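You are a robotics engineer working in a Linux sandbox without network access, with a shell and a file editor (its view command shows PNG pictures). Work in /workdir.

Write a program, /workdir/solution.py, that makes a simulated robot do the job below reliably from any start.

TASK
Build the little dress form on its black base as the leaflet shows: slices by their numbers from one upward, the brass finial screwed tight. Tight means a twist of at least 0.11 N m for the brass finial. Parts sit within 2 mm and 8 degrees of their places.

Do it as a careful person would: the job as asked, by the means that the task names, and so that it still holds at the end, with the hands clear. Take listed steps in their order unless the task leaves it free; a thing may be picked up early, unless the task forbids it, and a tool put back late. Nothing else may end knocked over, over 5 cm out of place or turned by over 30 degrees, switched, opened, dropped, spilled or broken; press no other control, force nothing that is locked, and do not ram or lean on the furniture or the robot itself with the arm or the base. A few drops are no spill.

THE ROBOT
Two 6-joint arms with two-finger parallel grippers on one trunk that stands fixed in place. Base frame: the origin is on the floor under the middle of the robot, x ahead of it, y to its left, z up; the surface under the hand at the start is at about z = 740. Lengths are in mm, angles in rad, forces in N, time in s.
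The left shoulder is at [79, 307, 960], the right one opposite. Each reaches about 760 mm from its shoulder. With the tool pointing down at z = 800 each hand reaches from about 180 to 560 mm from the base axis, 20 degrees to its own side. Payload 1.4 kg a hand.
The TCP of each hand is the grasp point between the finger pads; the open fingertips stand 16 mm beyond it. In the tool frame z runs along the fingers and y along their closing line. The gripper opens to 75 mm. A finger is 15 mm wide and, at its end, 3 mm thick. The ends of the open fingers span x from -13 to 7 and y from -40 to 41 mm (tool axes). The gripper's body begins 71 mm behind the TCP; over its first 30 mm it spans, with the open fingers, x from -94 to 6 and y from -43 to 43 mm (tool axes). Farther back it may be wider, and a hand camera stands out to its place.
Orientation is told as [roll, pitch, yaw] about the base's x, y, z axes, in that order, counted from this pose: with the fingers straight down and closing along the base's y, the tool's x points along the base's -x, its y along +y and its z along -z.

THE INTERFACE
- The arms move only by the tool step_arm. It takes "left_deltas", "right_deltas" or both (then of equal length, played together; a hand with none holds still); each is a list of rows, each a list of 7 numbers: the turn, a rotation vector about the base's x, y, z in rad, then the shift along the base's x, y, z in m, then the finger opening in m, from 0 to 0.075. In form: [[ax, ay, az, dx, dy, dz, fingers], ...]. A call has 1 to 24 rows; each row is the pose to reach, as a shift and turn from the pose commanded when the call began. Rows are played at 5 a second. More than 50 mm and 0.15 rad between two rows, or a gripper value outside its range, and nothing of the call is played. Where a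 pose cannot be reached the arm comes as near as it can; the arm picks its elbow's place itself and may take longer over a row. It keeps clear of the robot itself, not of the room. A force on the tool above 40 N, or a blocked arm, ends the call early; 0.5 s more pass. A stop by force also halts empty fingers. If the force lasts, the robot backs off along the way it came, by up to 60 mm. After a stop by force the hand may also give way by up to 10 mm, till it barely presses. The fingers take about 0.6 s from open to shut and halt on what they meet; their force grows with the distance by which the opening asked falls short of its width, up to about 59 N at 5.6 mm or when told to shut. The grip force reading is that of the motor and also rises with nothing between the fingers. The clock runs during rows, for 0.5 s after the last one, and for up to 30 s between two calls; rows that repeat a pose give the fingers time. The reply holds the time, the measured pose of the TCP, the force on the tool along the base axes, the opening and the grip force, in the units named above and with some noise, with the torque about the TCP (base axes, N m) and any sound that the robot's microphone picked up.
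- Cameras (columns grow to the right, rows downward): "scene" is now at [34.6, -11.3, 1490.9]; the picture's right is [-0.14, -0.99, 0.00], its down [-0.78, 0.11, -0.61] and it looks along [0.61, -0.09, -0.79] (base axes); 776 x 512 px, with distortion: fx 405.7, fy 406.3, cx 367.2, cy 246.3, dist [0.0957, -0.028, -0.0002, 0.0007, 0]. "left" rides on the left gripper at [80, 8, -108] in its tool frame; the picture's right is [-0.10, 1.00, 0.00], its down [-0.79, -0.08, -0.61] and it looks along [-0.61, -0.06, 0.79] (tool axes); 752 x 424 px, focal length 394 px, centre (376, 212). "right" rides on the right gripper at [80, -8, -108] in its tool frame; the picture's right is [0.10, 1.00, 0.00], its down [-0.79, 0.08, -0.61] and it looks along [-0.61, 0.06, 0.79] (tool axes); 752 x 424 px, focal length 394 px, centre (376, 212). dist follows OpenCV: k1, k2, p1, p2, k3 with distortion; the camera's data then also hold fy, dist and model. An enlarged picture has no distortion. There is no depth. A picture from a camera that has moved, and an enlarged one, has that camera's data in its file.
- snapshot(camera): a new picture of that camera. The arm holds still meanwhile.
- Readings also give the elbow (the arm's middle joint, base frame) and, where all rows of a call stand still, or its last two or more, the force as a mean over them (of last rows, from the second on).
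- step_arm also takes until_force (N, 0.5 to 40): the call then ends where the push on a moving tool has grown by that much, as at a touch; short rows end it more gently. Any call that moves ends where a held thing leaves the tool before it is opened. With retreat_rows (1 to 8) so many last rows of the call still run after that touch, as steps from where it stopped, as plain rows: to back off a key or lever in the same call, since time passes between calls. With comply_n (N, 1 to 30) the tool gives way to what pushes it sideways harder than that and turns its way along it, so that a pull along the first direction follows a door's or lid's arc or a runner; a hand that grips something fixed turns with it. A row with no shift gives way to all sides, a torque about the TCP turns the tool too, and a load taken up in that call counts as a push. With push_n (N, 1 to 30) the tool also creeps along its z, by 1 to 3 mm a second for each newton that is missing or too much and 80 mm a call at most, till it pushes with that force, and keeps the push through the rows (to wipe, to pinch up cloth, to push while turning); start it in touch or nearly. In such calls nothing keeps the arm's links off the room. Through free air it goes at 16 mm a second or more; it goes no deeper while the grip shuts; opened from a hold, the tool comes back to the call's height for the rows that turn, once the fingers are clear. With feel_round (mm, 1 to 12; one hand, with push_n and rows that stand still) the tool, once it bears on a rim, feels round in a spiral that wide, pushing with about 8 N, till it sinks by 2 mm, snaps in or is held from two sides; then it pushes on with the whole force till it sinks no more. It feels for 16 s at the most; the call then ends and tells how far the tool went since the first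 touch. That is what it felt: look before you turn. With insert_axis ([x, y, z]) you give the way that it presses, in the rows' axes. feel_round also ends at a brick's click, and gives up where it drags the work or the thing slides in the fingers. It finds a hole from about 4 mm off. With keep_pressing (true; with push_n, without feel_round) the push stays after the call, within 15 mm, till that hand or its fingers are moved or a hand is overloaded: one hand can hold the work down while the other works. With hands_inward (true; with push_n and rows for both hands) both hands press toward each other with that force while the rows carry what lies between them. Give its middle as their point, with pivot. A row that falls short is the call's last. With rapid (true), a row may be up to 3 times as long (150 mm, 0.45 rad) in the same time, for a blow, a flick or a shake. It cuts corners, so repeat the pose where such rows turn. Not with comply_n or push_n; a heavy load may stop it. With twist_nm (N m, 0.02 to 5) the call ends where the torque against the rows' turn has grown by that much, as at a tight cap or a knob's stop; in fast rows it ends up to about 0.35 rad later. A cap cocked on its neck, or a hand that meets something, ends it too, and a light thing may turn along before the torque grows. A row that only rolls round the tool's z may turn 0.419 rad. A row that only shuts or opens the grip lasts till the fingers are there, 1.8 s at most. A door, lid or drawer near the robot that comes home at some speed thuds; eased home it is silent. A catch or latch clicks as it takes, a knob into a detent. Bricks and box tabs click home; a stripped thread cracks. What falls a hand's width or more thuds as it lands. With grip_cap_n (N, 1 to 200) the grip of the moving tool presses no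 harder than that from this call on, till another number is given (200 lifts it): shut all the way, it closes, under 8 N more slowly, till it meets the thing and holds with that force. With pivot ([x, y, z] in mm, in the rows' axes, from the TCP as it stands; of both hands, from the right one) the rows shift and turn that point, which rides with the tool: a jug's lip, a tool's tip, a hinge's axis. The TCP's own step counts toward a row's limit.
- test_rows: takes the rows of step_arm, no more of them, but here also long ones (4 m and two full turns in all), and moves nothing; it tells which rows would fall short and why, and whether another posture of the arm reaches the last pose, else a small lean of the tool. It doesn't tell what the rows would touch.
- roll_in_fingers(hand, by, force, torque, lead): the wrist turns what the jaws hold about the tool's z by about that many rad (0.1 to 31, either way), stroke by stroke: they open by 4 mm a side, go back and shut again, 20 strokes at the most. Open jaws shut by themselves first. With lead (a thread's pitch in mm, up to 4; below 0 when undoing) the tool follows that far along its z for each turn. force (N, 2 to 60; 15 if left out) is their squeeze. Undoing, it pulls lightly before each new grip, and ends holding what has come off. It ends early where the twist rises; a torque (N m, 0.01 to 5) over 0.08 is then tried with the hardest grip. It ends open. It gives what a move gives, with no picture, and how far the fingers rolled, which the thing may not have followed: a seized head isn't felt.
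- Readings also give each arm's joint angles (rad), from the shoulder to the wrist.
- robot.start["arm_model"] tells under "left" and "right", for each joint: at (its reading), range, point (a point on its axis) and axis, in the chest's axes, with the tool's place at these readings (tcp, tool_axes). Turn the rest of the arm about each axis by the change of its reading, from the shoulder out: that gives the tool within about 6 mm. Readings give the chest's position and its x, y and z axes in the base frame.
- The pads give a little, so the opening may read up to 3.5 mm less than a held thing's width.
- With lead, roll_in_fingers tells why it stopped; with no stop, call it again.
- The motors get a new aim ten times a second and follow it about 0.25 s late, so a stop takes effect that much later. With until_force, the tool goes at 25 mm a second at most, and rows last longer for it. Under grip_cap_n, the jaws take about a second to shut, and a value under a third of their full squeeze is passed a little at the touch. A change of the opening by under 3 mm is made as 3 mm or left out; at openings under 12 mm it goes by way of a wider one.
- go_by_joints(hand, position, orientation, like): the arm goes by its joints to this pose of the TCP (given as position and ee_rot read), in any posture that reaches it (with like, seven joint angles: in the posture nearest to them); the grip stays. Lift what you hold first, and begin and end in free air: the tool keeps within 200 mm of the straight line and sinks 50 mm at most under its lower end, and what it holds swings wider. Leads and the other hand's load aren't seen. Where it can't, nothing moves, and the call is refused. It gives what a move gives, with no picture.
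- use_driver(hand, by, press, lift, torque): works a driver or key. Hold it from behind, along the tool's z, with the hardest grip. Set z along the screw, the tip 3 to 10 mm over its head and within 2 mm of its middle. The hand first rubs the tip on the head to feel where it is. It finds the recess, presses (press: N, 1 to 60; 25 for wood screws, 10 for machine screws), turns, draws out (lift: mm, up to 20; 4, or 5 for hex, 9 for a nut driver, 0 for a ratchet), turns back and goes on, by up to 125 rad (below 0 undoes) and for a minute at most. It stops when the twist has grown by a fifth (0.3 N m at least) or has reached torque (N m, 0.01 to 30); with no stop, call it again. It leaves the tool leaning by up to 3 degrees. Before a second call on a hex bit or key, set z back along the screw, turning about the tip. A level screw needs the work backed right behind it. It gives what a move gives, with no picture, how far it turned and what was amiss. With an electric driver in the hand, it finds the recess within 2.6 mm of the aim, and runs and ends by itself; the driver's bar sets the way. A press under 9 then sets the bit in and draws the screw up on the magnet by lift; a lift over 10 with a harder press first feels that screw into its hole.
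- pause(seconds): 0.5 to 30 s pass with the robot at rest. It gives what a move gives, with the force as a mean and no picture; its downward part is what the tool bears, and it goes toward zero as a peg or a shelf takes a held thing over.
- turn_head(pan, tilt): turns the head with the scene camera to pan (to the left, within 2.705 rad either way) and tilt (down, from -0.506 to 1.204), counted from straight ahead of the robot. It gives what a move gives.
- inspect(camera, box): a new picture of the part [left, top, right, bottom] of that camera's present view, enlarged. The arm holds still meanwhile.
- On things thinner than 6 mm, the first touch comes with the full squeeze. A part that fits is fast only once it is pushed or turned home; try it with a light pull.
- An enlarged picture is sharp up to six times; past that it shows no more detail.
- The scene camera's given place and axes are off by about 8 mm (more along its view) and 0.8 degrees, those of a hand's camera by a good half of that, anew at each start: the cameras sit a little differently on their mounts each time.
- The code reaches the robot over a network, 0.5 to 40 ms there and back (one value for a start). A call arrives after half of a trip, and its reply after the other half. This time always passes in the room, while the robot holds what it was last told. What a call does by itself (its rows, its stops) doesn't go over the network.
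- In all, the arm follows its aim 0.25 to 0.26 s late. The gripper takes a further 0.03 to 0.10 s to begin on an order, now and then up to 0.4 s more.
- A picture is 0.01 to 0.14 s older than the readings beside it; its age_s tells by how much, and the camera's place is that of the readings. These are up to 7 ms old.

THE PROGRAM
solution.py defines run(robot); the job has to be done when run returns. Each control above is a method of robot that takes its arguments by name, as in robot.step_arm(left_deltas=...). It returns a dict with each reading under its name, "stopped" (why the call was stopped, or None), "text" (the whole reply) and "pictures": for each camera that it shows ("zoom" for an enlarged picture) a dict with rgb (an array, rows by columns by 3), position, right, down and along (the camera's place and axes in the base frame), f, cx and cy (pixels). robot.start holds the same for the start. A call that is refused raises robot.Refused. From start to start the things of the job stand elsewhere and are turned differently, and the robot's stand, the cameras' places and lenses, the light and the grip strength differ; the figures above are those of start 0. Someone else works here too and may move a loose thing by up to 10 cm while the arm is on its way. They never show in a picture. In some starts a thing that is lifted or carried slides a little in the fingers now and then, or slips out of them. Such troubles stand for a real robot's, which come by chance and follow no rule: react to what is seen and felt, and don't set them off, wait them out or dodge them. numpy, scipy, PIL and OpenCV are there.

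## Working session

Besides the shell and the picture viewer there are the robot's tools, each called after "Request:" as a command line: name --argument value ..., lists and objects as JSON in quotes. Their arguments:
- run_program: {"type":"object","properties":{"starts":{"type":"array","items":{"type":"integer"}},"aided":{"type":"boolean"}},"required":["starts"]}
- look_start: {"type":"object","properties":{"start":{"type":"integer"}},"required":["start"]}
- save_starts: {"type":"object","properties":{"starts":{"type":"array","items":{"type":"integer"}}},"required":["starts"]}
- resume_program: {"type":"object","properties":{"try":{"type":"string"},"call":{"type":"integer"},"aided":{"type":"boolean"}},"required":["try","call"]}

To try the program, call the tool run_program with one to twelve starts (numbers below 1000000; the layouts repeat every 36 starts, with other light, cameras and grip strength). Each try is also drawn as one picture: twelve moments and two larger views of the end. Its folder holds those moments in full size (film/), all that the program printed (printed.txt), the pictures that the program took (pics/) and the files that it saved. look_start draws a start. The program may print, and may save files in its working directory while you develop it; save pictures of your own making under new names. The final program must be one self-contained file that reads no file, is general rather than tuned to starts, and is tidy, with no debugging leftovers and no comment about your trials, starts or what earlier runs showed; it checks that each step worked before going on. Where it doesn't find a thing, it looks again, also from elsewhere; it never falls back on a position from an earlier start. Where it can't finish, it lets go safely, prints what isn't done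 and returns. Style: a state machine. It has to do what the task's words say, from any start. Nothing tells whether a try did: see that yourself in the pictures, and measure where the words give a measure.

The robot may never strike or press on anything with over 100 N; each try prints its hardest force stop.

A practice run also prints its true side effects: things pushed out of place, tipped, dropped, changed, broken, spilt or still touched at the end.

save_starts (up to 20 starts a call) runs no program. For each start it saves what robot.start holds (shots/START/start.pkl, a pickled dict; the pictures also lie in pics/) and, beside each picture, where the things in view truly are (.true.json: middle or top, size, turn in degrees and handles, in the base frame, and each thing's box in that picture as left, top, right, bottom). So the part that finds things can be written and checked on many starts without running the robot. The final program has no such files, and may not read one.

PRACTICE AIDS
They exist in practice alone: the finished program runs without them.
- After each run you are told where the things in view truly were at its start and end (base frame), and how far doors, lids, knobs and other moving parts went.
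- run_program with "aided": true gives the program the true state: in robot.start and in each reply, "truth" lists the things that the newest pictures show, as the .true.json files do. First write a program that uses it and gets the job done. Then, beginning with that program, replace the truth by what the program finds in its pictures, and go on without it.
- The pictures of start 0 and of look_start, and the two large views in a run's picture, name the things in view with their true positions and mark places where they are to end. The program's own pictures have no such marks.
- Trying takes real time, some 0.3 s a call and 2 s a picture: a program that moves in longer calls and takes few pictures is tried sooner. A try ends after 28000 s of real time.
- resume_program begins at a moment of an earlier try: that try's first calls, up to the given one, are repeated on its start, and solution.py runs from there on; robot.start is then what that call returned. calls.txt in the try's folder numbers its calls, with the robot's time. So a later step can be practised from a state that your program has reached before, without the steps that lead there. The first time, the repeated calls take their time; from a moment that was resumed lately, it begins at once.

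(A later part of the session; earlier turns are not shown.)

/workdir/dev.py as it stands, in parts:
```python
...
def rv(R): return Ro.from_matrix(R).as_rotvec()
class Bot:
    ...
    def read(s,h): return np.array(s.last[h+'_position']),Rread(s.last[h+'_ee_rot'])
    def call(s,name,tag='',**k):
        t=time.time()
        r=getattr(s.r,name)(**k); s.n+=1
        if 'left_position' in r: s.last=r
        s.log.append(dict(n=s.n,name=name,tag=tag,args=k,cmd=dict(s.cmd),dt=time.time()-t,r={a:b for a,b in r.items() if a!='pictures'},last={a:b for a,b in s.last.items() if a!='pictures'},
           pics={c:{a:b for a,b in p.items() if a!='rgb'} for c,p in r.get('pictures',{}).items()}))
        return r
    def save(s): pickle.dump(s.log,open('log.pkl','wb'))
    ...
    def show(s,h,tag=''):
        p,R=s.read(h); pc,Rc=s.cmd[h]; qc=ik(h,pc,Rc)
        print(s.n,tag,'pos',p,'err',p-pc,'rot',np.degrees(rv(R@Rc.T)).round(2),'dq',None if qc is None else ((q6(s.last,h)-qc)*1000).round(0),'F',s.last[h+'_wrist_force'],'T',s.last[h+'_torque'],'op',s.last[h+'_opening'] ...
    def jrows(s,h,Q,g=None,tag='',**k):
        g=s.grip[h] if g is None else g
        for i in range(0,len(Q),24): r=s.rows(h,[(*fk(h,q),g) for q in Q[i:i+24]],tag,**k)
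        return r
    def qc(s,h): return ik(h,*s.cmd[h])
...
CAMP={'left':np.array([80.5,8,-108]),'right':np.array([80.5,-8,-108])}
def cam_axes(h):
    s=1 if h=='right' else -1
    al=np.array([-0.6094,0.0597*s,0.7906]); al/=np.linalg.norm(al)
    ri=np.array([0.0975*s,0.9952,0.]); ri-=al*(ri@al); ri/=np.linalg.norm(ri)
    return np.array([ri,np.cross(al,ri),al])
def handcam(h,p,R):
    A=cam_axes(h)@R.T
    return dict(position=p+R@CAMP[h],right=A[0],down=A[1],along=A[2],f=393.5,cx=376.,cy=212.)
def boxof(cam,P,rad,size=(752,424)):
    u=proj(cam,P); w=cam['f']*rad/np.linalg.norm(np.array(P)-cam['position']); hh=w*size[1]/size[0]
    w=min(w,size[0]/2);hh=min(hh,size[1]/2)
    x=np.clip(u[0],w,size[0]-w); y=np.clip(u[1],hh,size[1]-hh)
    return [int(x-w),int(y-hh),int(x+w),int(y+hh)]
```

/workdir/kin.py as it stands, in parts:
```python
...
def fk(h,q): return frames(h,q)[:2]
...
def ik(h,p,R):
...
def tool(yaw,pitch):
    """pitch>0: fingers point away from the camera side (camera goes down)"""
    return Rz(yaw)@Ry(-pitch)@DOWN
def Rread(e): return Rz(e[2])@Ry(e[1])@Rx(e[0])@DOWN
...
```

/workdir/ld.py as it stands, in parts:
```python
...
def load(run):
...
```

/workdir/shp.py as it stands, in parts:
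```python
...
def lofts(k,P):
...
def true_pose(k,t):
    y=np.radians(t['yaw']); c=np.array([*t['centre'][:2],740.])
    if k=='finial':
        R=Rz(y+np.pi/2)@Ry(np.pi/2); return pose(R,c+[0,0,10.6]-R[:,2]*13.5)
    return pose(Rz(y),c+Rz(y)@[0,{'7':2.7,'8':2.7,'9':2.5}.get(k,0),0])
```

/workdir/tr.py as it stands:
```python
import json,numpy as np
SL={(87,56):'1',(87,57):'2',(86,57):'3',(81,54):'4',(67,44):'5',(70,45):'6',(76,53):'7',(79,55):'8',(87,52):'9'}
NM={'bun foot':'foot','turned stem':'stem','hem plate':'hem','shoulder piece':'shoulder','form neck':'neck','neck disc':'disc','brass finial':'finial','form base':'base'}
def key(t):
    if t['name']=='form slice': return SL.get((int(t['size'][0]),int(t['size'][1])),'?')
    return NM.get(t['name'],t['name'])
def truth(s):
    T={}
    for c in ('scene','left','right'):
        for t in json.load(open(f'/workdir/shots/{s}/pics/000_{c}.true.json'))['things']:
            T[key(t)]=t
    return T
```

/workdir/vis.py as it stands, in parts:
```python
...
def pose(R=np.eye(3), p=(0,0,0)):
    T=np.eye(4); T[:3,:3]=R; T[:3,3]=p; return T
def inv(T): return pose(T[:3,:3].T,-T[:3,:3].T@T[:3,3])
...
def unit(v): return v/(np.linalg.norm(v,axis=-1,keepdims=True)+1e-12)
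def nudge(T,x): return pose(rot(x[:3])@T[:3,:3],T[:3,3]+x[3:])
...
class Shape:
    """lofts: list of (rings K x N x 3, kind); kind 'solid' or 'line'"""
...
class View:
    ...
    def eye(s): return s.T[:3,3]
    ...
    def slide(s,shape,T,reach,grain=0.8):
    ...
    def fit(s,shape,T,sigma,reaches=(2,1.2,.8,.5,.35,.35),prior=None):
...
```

```bash
cd /workdir
cat > arm.py <<'EOF'
from dev import *
from vis import *
def FK(h,q): p,R=fk(h,q); return pose(R,p)
def IK(h,T): return ik(h,T[:3,3],T[:3,:3])
def logT(T,T0): return np.r_[rv(T[:3,:3]@T0[:3,:3].T),T[:3,3]-T0[:3,3]]
class Arm:
    def __init__(s,b,h):
        s.b,s.h=b,h; s.f=np.array([[-6,-28,-26,-22,-18,-13],[7,23,14,24,17,13]])/1000.
        s.f=np.array([[-6,-28,-14,-22,-18,-13],[7,23,24,24,17,13]])/1000.
        s.dir=np.zeros(6,int)
    @property
    def T(s): p,R=s.b.read(s.h); return pose(R,p)
    @property
    def q(s): return IK(s.h,s.T)
    def lead(s,d): return np.where(d>0,s.f[1],np.where(d<0,s.f[0],s.f.mean(0)))
    def play(s,Q,g=None,hold=0,**k):
        out=[];q0=s.b.qc(s.h)
        for q in Q:
            x=logT(FK(s.h,q),FK(s.h,q0)); n=int(np.ceil(max(np.linalg.norm(x[:3])/.135,np.linalg.norm(x[3:])/44,1e-3)))
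            out+=[q0+(q-q0)*i/n for i in range(1,n+1)]; q0=q
        r=s.b.jrows(s.h,out+[out[-1]]*hold,g,**k)
        if 'out of reach' in r['text']: print('SHORT',[l for l in r['text'].split('\n') if 'reach' in l])
        return r
    def track(s,Q,g=None,hold=1,tol=np.array([.6,.6,.6,1,1.5,3])/1000,**k):
        q0=s.q; C=[]; a=q0.copy()
        for q in Q:
            mv=abs(q-a)>tol; s.dir=np.where(mv,np.sign(q-a),s.dir).astype(int); a=np.where(mv,q,a)
            C.append(np.where(mv|(len(C)>0),a+s.lead(s.dir),s.b.qc(s.h)))
        r=s.play(C,g,hold,**k)
        if not k:
          q=s.q; moved=(q-q0)*s.dir>.0015 if len(Q)==1 else abs(a-q0)>.003; gap=C[-1]-q
          for j in range(6):
            if s.dir[j] and (moved[j] or (a[j]-q[j])*s.dir[j]>tol[j]):
                i=int(s.dir[j]>0); s.f[i,j]+=(gap[j]-s.f[i,j])*(.8 if len(Q)==1 else .5)
        return r
    def line(s,T,step=30,turn=.11):
        T0=s.T; x=logT(T,T0); n=int(np.ceil(max(np.linalg.norm(x[:3])/turn,np.linalg.norm(x[3:])/step,1e-3)))
        return [IK(s.h,nudge(T0,x*i/n)) for i in range(1,n+1)]
    def jline(s,q):
        q0=s.q; n=int(np.ceil(abs((q-q0)*[1.3,1.3,1,1,1,1]).max()/.09)); return [q0+(q-q0)*i/n for i in range(1,n+1)]
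    def settle(s,T,tol=.5,n=5,tag=''):
        E=[]
        for i in range(n+1):
            e=logT(s.T,T); E.append(round(float(np.linalg.norm(e[3:])),1))
            if i==n or (np.linalg.norm(e[3:])<tol and np.linalg.norm(e[:3])<.01): break
            s.track([IK(s.h,T)])
        print('settle',tag,E,e[3:].round(1),np.degrees(e[:3]).round(1))
    def go(s,T,joint=False,tol=.5,tag='',**k):
        s.track(s.jline(IK(s.h,T)) if joint else s.line(T),**k); s.settle(T,tol,tag=tag)
    def mount(s): return pose(cam_axes(s.h).T,CAMP[s.h])
    def look(s,P=None,rad=80,tag=''):
        c=handcam(s.h,s.T[:3,3],s.T[:3,:3])
        r=s.b.call('snapshot',tag=tag,camera=s.h) if P is None else s.b.call('inspect',tag=tag,camera=s.h,box=boxof(c,P,rad))
        p=list(r['pictures'].values())[0]; return View(p,p['rgb'],s.T@s.mount())
    def aim(s,P,d,yaw,pitch,up=.25):
        R=tool(yaw,pitch); A=cam_axes(s.h)@R.T; v=unit(A[2]-up*A[1]); return pose(R,np.array(P)-d*v-R@CAMP[s.h])
EOF
cat > solution.py <<'EOF'
import sys; sys.path.insert(0,'/workdir')
from arm import *
from shp import *
from tr import key
def run(robot):
    b=Bot(robot); R,L=Arm(b,'right'),Arm(b,'left'); P=pickle.load(open('/workdir/tmp/P.pkl','rb'))
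    T={key(t):t for t in robot.start['truth']}
    r=b.call('go_by_joints',hand='right',position=[400,-300,900],orientation=[0,-0.5,0]); b.cmd['right']=(np.array([400,-300,900.]),Rread([0,-.5,0])); b.show('right','gbj'); print(r['clock'],r['text'][-200:])
    R.go(pose(tool(0,.2),[420,-420,900]),tag='a')
    for g in (75,40,12,0):
        R.play([b.qc('right')],g,hold=2); print(b.last['right_opening'])
        b.call('inspect',tag=f'tips{g}',camera='right',box=[216,110,536,290])
    R.go(pose(tool(0,0),[370,-60,920]),joint=True,g=40,tag='show')
    for yaw,pit in ((-1.57,.75),(-1.0,.6)):
        L.go(L.aim([385,-60,975],330,yaw,pit,.2),joint=True,tol=3); L.look(tag='side'); L.look([380,-60,925],70,tag='tip')
    R.go(pose(tool(1.57,0),[370,-60,920]),joint=True,tol=3); L.look(tag='front')
    L.go(pose(tool(0,0),[300,350,960]),joint=True,tol=9)
    # pick slice 5 by its parallel faces, slice 1 by face and corner
    k='5'; sh=Shape(lofts(k,P)); X=true_pose(k,T[k])
    G=pose(tool(np.pi,.5),[0,0,19.5])@pose(np.eye(3),[0,0,-16])
    for d in (60,25):
        R.go(nudge(X@G,[0,0,0,0,0,d]),joint=d==60,g=36,tag='hover')
        v=R.look(X[:3,3]+[0,0,15],100,tag='hover'); X,q=v.fit(sh,v.slide(sh,X,25)[1],[.06]*3+[10]*3); print(q,X[:3,3],np.degrees(rv(X[:3,:3])))
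    R.go(X@G,tag='at'); R.look(X[:3,3]+[0,0,20],50,tag='at')
    R.play([b.qc('right')],0,hold=3); b.show('right','shut'); R.look(X[:3,3]+[0,0,20],50,tag='shut')
    H=inv(R.T)@X
    R.go(nudge(X@G,[0,0,0,0,0,60]),tag='up',tol=2); b.show('right'); v=R.look((R.T@H)[:3,3],90,tag='up')
    Y,q=v.fit(sh,R.T@H,[.06]*3+[3]*3); print('inhand',q,logT(Y,R.T@H).round(3))
    R.go(pose(tool(1.2,.6),[400,-60,1000]),joint=True,tol=3); C=(R.T@H)[:3,3]
    R.go(pose(tool(1.2,1.4),[400,-60,1000]),joint=True,tol=3); C=(R.T@H)[:3,3]; b.show('right')
    L.go(L.aim(C,260,-1.4,.8,.25),joint=True,tol=3); L.look(C,70,tag='under'); L.look(tag='under')
    b.save()
EOF
```

```text
(no output)
```

Request:
run_program --starts '[0]' --aided true

```text
start 0: the program ran to its end; ended at 79 s after 69 calls; force stops 0; side effects: df slice5 is still touched; df slice5 does not stay where it was left; picture: runs/006_start0/film.png
truly, at the start (base frame, mm): bun foot middle [355.0, 180.0, 754.0], turned 77.0 degrees; turned stem middle [620.0, -130.0, 762.0], turned 95.0 degrees; hem plate middle [651.0, -12.0, 751.0], turned -91.0 degrees; form slice middle [466.0, -406.0, 753.0], turned -106.0 degrees; form slice middle [369.0, -82.0, 753.0], turned -100.0 degrees; form slice middle [365.0, -382.0, 753.0], turned -70.0 degrees; form slice middle [595.0, 202.0, 753.0], turned 13.0 degrees; form slice middle [478.0, -263.0, 753.0], turned -94.0 degrees; form slice middle [569.0, 67.0, 753.0], turned -72.0 degrees; form slice middle [707.0, -431.0, 753.0], turned -52.0 degrees; form slice middle [465.0, 22.0, 753.0], turned -75.0 degrees; form slice middle [366.0, -201.0, 753.0], turned -61.0 degrees; shoulder piece middle [432.0, 330.0, 753.0], turned 111.0 degrees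; form neck middle [544.0, -349.0, 757.0], turned 169.0 degrees; neck disc middle [564.0, -6.0, 744.0], turned -88.0 degrees; brass finial middle [414.0, -568.0, 750.0], turned 67.0 degrees
truly, at the end (base frame, mm): bun foot middle [355.0, 180.0, 754.0], turned 77.0 degrees; hem plate middle [651.0, -12.0, 751.0], turned -91.0 degrees; form slice middle [466.0, -406.0, 753.0], turned -106.0 degrees; form slice middle [369.0, -82.0, 753.0], turned -100.0 degrees; form slice middle [365.0, -382.0, 753.0], turned -70.0 degrees; form slice middle [595.0, 202.0, 753.0], turned 13.0 degrees; form slice middle [407.0, -36.0, 990.0], turned -118.0 degrees; form slice middle [569.0, 67.0, 753.0], turned -72.0 degrees; form slice middle [707.0, -431.0, 753.0], turned -52.0 degrees; form slice middle [465.0, 22.0, 753.0], turned -75.0 degrees; form slice middle [366.0, -201.0, 753.0], turned -61.0 degrees; shoulder piece middle [432.0, 330.0, 753.0], turned 111.0 degrees; form neck middle [544.0, -349.0, 757.0], turned 169.0 degrees; neck disc middle [564.0, -6.0, 744.0], turned -88.0 degrees; form base middle [495.0, -140.0, 755.0], turned -90.0 degrees
1 gbj pos [ 382.6 -295.6  889.5] err [-17.4   4.4 -10.5] rot [ 0.92  5.95 -0.44] dq [  7.  33. -17.  90.  -7.  21.] F [8.3, 1.9, 0.3] T [0.08, 0.2, -0.04] op 74.9 0.1
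1.1  0.0, 2.135, 0.548, 1.564, 0.021]
right_elbow: [97.1, -299.9, 1223.1]
chest position: [-0.0, -0.2, 959.9]
chest axes: [[1.0, 0.0, 0.0], [0.0, 1.0, 0.0], [0.0, 0.0, 1.0]]
head pan, tilt: [-0.14, 0.911]
settle a [3.3, 4.0, 1.4, 2.5, 3.5, 3.6] [ 2.  -0.3  3. ] [-0.  -0.4 -0.2]
74.9
39.9
12.2
0.0
settle show [2.8, 1.0, 1.2, 3.1, 2.3, 1.5] [1.1 0.7 0.7] [ 0.2 -0.2  0.1]
settle  [4.6, 2.7] [ 1.6  1.3 -1.7] [ 0.1 -0.1  0.1]
settle  [3.5, 3.5, 1.4] [ 0.6 -0.3  1.2] [-0.1 -0.2 -0. ]
settle  [3.0, 2.8] [ 0.6 -1.  -2.6] [-0.2  0.3  0.1]
settle  [2.0] [-1.6  0.8 -0.8] [ 0.1  0.3 -0.1]
settle hover [4.6, 1.0, 1.6, 1.3, 3.5, 1.3] [0.6 0.7 0.9] [ 0.2 -0.2  0.1]
0.8949517165375003 [ 479.645 -263.675  741.246] [  2.407  -0.181 -90.583]
settle hover [3.1, 2.9, 1.5, 1.8, 1.1, 1.4] [ 0.8  1.2 -0.1] [ 0.  -0.2  0.2]
0.8771886760377635 [ 479.242 -265.81   740.957] [  2.473  -0.434 -90.559]
settle at [2.9, 2.8, 2.4, 1.6, 1.2, 1.2] [-1.   0.4  0.6] [0.  0.3 0. ]
56 shut pos [ 482.2 -274.8  775. ] err [-0.116  6.473 14.874] rot [1.06 0.38 0.1 ] dq [  8. -27. -18.  49. -18.   8.] F [-0.9, 1.1, 6.4] T [-0.1, 0.24, -0.03] op 10.6 58.4
settle up [7.2, 4.2, 4.7, 1.9] [-1.2 -1.2 -1. ] [-0.   0.4 -0.1]
61  pos [ 476.9 -275.4  833.3] err [-0.951  0.247  3.2  ] rot [-0.89 -0.89  0.08] dq [  6. -24.  25. -20.  16.   5.] F [-8.6, 2.2, -0.2] T [-0.14, -0.08, -0.07] op 10.6 58.8
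inhand 0.30890708058830524 [-0.027 -0.03  -0.045  0.768  1.021 -0.995]
settle  [10.5, 1.7] [ 0.9 -1.4  0.2] [-0.  -0.  -0.2]
settle  [7.1, 1.2] [ 0.5  1.  -0.3] [0.2 0.1 0.1]
66  pos [400.5 -59.  999.7] err [ 5.834  3.356 16.581] rot [ 0.7  -3.85 -0.3 ] dq [  8. -18. -14. -29.  18.  -7.] F [-1.2, 0.6, 2.4] T [0.0, -0.22, -0.11] op 10.6 58.2
settle  [2.5] [-2.3  0.1  1. ] [0.3 0.1 0.2]
```

```bash
cd /workdir; ls; wc -l *.py
```

```text
__pycache__
arm.py
ba.py
dev.py
kerr.py
kfit.py
kin.py
ld.py
mont.py
ov.py
pics
rep.py
runs
shots
shp.py
solution.py
start0
t1.py
tmp
tr.py
vis.py
   56 arm.py
   71 ba.py
   69 dev.py
   17 kerr.py
   28 kfit.py
   48 kin.py
   28 ld.py
   13 mont.py
   15 ov.py
   13 rep.py
   36 shp.py
   32 solution.py
   29 t1.py
   12 tr.py
  124 vis.py
  591 total
```

```bash
cd /workdir; cat kin.py dev.py arm.py
```

```text
import numpy as np
from scipy.spatial.transform import Rotation as Ro
def rot(v):
    return Ro.from_rotvec(np.asarray(v,float)).as_matrix()
def Rx(a): c,s=np.cos(a),np.sin(a); return np.array([[1,0,0],[0,c,-s],[0,s,c]])
def Ry(a): c,s=np.cos(a),np.sin(a); return np.array([[c,0,s],[0,1,0],[-s,0,c]])
def Rz(a): c,s=np.cos(a),np.sin(a); return np.array([[c,-s,0],[s,c,0],[0,0,1]])
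DOWN=np.diag([-1.,1,-1])
LO=np.array([-2.58309,-1.53589,0.03491,-1.53589,0.03491,-2.05949]); HI=np.array([3.01942,2.05949,3.05433,1.53589,3.10669,2.05949])
def frames(h,q):
    s=1 if h=='right' else -1
    p=np.array([60,-300.*s,960]); R=Rz(s*q[0]); P=[p];A=[np.array([0,0,s*1.])]
    p=p+R@[20,0,0]; P.append(p);A.append(R[:,1]); R=R@Ry(q[1])
    p=p+R@[0,0,264]; P.append(p);A.append(R[:,1]); R=R@Ry(q[2]-np.pi/2)
    p=p+R@[245,0,60]; P.append(p);A.append(R[:,1]); R=R@Ry(q[3]-np.pi/2)
    p=p+R@[0,0,-74]; P.append(p);A.append(-s*R[:,0]); R=R@Rx(-s*(q[4]-np.pi/2))
    P.append(p);A.append(-s*R[:,2]); R=R@Rz(-s*q[5])
    p=p+R@[-44,0,-166.34]
    return p,R@DOWN,np.array(P),np.array(A)
def fk(h,q): return frames(h,q)[:2]
def jac(h,q):
    p,R,P,A=frames(h,q)
    return np.vstack([np.cross(A,p-P).T,A.T])
def ik(h,p,R):
    s=1 if h=='right' else -1
    W=R@DOWN
    c=p-W@[-44,0,-166.34]
    az=np.arctan2(c[1]+300*s,c[0]-60)
    M=Rz(-az)@W
    # M = Ry(a) Rx(b) Rz(g)
    b=-np.arcsin(np.clip(M[1,2],-1,1)); a=np.arctan2(M[0,2],M[2,2]); g=np.arctan2(M[1,0],M[1,1])
    r=np.hypot(c[0]-60,c[1]+300*s)-20+74*np.sin(a); z=c[2]-960+74*np.cos(a)
    L1,L2=264,np.hypot(245,60); d=np.hypot(r,z)
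    if d>L1+L2-1: return None
    q2=np.arctan2(r,z)-np.arccos(np.clip((L1*L1+d*d-L2*L2)/(2*L1*d),-1,1))
    e=np.array([r-L1*np.sin(q2),z-L1*np.cos(q2)])
    phi=np.arctan2(60,245)-np.arctan2(e[1],e[0])
    return np.array([s*az,q2,phi-q2+np.pi/2,a-phi+np.pi/2,np.pi/2-s*b,-s*g])
def margin(h,p,R):
    q=ik(h,p,R)
    if q is None: return -9
    return min((q-LO).min(),(HI-q).min())
def tool(yaw,pitch):
    """pitch>0: fingers point away from the camera side (camera goes down)"""
    return Rz(yaw)@Ry(-pitch)@DOWN
def Rread(e): return Rz(e[2])@Ry(e[1])@Rx(e[0])@DOWN
def q6(r,h):
    q=r[h+'_joint angles']; return np.array(q[:2]+q[3:])
import numpy as np, pickle, time
from kin import *
np.set_printoptions(precision=3,suppress=True,linewidth=170)
def rv(R): return Ro.from_matrix(R).as_rotvec()
class Bot:
    def __init__(s,robot):
        s.r=robot; s.last=robot.start; s.log=[]; s.n=0
        s.cmd={h:s.read(h) for h in ('left','right')}
        s.grip={h:min(75,s.last[h+'_opening']) for h in ('left','right')}
    def read(s,h): return np.array(s.last[h+'_position']),Rread(s.last[h+'_ee_rot'])
    def call(s,name,tag='',**k):
        t=time.time()
        r=getattr(s.r,name)(**k); s.n+=1
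        if 'left_position' in r: s.last=r
        s.log.append(dict(n=s.n,name=name,tag=tag,args=k,cmd=dict(s.cmd),dt=time.time()-t,r={a:b for a,b in r.items() if a!='pictures'},last={a:b for a,b in s.last.items() if a!='pictures'},
           pics={c:{a:b for a,b in p.items() if a!='rgb'} for c,p in r.get('pictures',{}).items()}))
        return r
    def save(s): pickle.dump(s.log,open('log.pkl','wb'))
    def rows(s,h,poses,tag='',**k):
        p0,R0=s.cmd[h]
        rows=[[*rv(R@R0.T),*((p-p0)/1000),g/1000] for p,R,g in poses]
        rows=[[float(x) for x in r] for r in rows]
        s.cmd[h]=(np.array(poses[-1][0],float),poses[-1][1]); s.grip[h]=poses[-1][2]
        r=s.call('step_arm',tag,**{h+'_deltas':rows},**k)
        if r['stopped']: print('STOPPED',r['stopped'])
        return r
    def move(s,h,p=None,R=None,g=None,step=40,hold=0,tag='',**k):
        p0,R0=s.cmd[h]
        p=p0 if p is None else np.array(p,float); R=R0 if R is None else R; g=s.grip[h] if g is None else g
        w=rv(R@R0.T); n=max(1,int(np.ceil(max(np.linalg.norm(p-p0)/step,np.linalg.norm(w)/0.13))))
        P=[(p0+(p-p0)*i/n,rot(w*i/n)@R0,g) for i in range(1,n+1)]+[(p,R,g)]*hold
        for i in range(0,len(P),24): r=s.rows(h,P[i:i+24],tag,**k)
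        return r
    def show(s,h,tag=''):
        p,R=s.read(h); pc,Rc=s.cmd[h]; qc=ik(h,pc,Rc)
        print(s.n,tag,'pos',p,'err',p-pc,'rot',np.degrees(rv(R@Rc.T)).round(2),'dq',None if qc is None else ((q6(s.last,h)-qc)*1000).round(0),'F',s.last[h+'_wrist_force'],'T',s.last[h+'_torque'],'op',s.last[h+'_opening'],s.last[h+'_gripper_force'])
    def jrows(s,h,Q,g=None,tag='',**k):
        g=s.grip[h] if g is None else g
        for i in range(0,len(Q),24): r=s.rows(h,[(*fk(h,q),g) for q in Q[i:i+24]],tag,**k)
        return r
    def qc(s,h): return ik(h,*s.cmd[h])
    def q(s,h): return q6(s.last,h)
    def jmove(s,h,q,g=None,hold=0,tag='',**k):
        q0=s.qc(h); n=1
        while True:
            Q=[q0+(q-q0)*i/n for i in range(n+1)]; F=[fk(h,x) for x in Q]
            if all(np.linalg.norm(a[0]-b[0])<45 and np.linalg.norm(rv(a[1]@b[1].T))<0.14 for a,b in zip(F,F[1:])): break
            n+=1
        return s.jrows(h,Q[1:]+[q]*hold,g,tag,**k)
def proj(c,P):
    X=(np.asarray(P,float)-c['position'])@np.array([c['right'],c['down'],c['along']]).T
    u=X[...,:2]/X[...,2:]
    if 'dist' in c:
        k1,k2,p1,p2,k3=c['dist']; r2=(u**2).sum(-1,keepdims=True); u=u*(1+k1*r2+k2*r2**2)
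    return u*[c['f'],c.get('fy',c['f'])]+[c['cx'],c['cy']]
CAMP={'left':np.array([80.5,8,-108]),'right':np.array([80.5,-8,-108])}
def cam_axes(h):
    s=1 if h=='right' else -1
    al=np.array([-0.6094,0.0597*s,0.7906]); al/=np.linalg.norm(al)
    ri=np.array([0.0975*s,0.9952,0.]); ri-=al*(ri@al); ri/=np.linalg.norm(ri)
    return np.array([ri,np.cross(al,ri),al])
def handcam(h,p,R):
    A=cam_axes(h)@R.T
    return dict(position=p+R@CAMP[h],right=A[0],down=A[1],along=A[2],f=393.5,cx=376.,cy=212.)
def boxof(cam,P,rad,size=(752,424)):
    u=proj(cam,P); w=cam['f']*rad/np.linalg.norm(np.array(P)-cam['position']); hh=w*size[1]/size[0]
    w=min(w,size[0]/2);hh=min(hh,size[1]/2)
    x=np.clip(u[0],w,size[0]-w); y=np.clip(u[1],hh,size[1]-hh)
    return [int(x-w),int(y-hh),int(x+w),int(y+hh)]
from dev import *
from vis import *
def FK(h,q): p,R=fk(h,q); return pose(R,p)
def IK(h,T): return ik(h,T[:3,3],T[:3,:3])
def logT(T,T0): return np.r_[rv(T[:3,:3]@T0[:3,:3].T),T[:3,3]-T0[:3,3]]
class Arm:
    def __init__(s,b,h):
        s.b,s.h=b,h; s.f=np.array([[-6,-28,-26,-22,-18,-13],[7,23,14,24,17,13]])/1000.
        s.f=np.array([[-6,-28,-14,-22,-18,-13],[7,23,24,24,17,13]])/1000.
        s.dir=np.zeros(6,int)
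    @property
    def T(s): p,R=s.b.read(s.h); return pose(R,p)
    @property
    def q(s): return IK(s.h,s.T)
    def lead(s,d): return np.where(d>0,s.f[1],np.where(d<0,s.f[0],s.f.mean(0)))
    def play(s,Q,g=None,hold=0,**k):
        out=[];q0=s.b.qc(s.h)
        for q in Q:
            x=logT(FK(s.h,q),FK(s.h,q0)); n=int(np.ceil(max(np.linalg.norm(x[:3])/.135,np.linalg.norm(x[3:])/44,1e-3)))
            out+=[q0+(q-q0)*i/n for i in range(1,n+1)]; q0=q
        r=s.b.jrows(s.h,out+[out[-1]]*hold,g,**k)
        if 'out of reach' in r['text']: print('SHORT',[l for l in r['text'].split('\n') if 'reach' in l])
        return r
    def track(s,Q,g=None,hold=1,tol=np.array([.6,.6,.6,1,1.5,3])/1000,**k):
        q0=s.q; C=[]; a=q0.copy()
        for q in Q:
            mv=abs(q-a)>tol; s.dir=np.where(mv,np.sign(q-a),s.dir).astype(int); a=np.where(mv,q,a)
            C.append(np.where(mv|(len(C)>0),a+s.lead(s.dir),s.b.qc(s.h)))
        r=s.play(C,g,hold,**k)
        if not k:
          q=s.q; moved=(q-q0)*s.dir>.0015 if len(Q)==1 else abs(a-q0)>.003; gap=C[-1]-q
          for j in range(6):
            if s.dir[j] and (moved[j] or (a[j]-q[j])*s.dir[j]>tol[j]):
                i=int(s.dir[j]>0); s.f[i,j]+=(gap[j]-s.f[i,j])*(.8 if len(Q)==1 else .5)
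        return r
    def line(s,T,step=30,turn=.11):
        T0=s.T; x=logT(T,T0); n=int(np.ceil(max(np.linalg.norm(x[:3])/turn,np.linalg.norm(x[3:])/step,1e-3)))
        return [IK(s.h,nudge(T0,x*i/n)) for i in range(1,n+1)]
    def jline(s,q):
        q0=s.q; n=int(np.ceil(abs((q-q0)*[1.3,1.3,1,1,1,1]).max()/.09)); return [q0+(q-q0)*i/n for i in range(1,n+1)]
    def settle(s,T,tol=.5,n=5,tag=''):
        E=[]
        for i in range(n+1):
            e=logT(s.T,T); E.append(round(float(np.linalg.norm(e[3:])),1))
            if i==n or (np.linalg.norm(e[3:])<tol and np.linalg.norm(e[:3])<.01): break
            s.track([IK(s.h,T)])
        print('settle',tag,E,e[3:].round(1),np.degrees(e[:3]).round(1))
    def go(s,T,joint=False,tol=.5,tag='',**k):
        s.track(s.jline(IK(s.h,T)) if joint else s.line(T),**k); s.settle(T,tol,tag=tag)
    def mount(s): return pose(cam_axes(s.h).T,CAMP[s.h])
    def look(s,P=None,rad=80,tag=''):
        c=handcam(s.h,s.T[:3,3],s.T[:3,:3])
        r=s.b.call('snapshot',tag=tag,camera=s.h) if P is None else s.b.call('inspect',tag=tag,camera=s.h,box=boxof(c,P,rad))
        p=list(r['pictures'].values())[0]; return View(p,p['rgb'],s.T@s.mount())
    def aim(s,P,d,yaw,pitch,up=.25):
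        R=tool(yaw,pitch); A=cam_axes(s.h)@R.T; v=unit(A[2]-up*A[1]); return pose(R,np.array(P)-d*v-R@CAMP[s.h])
```

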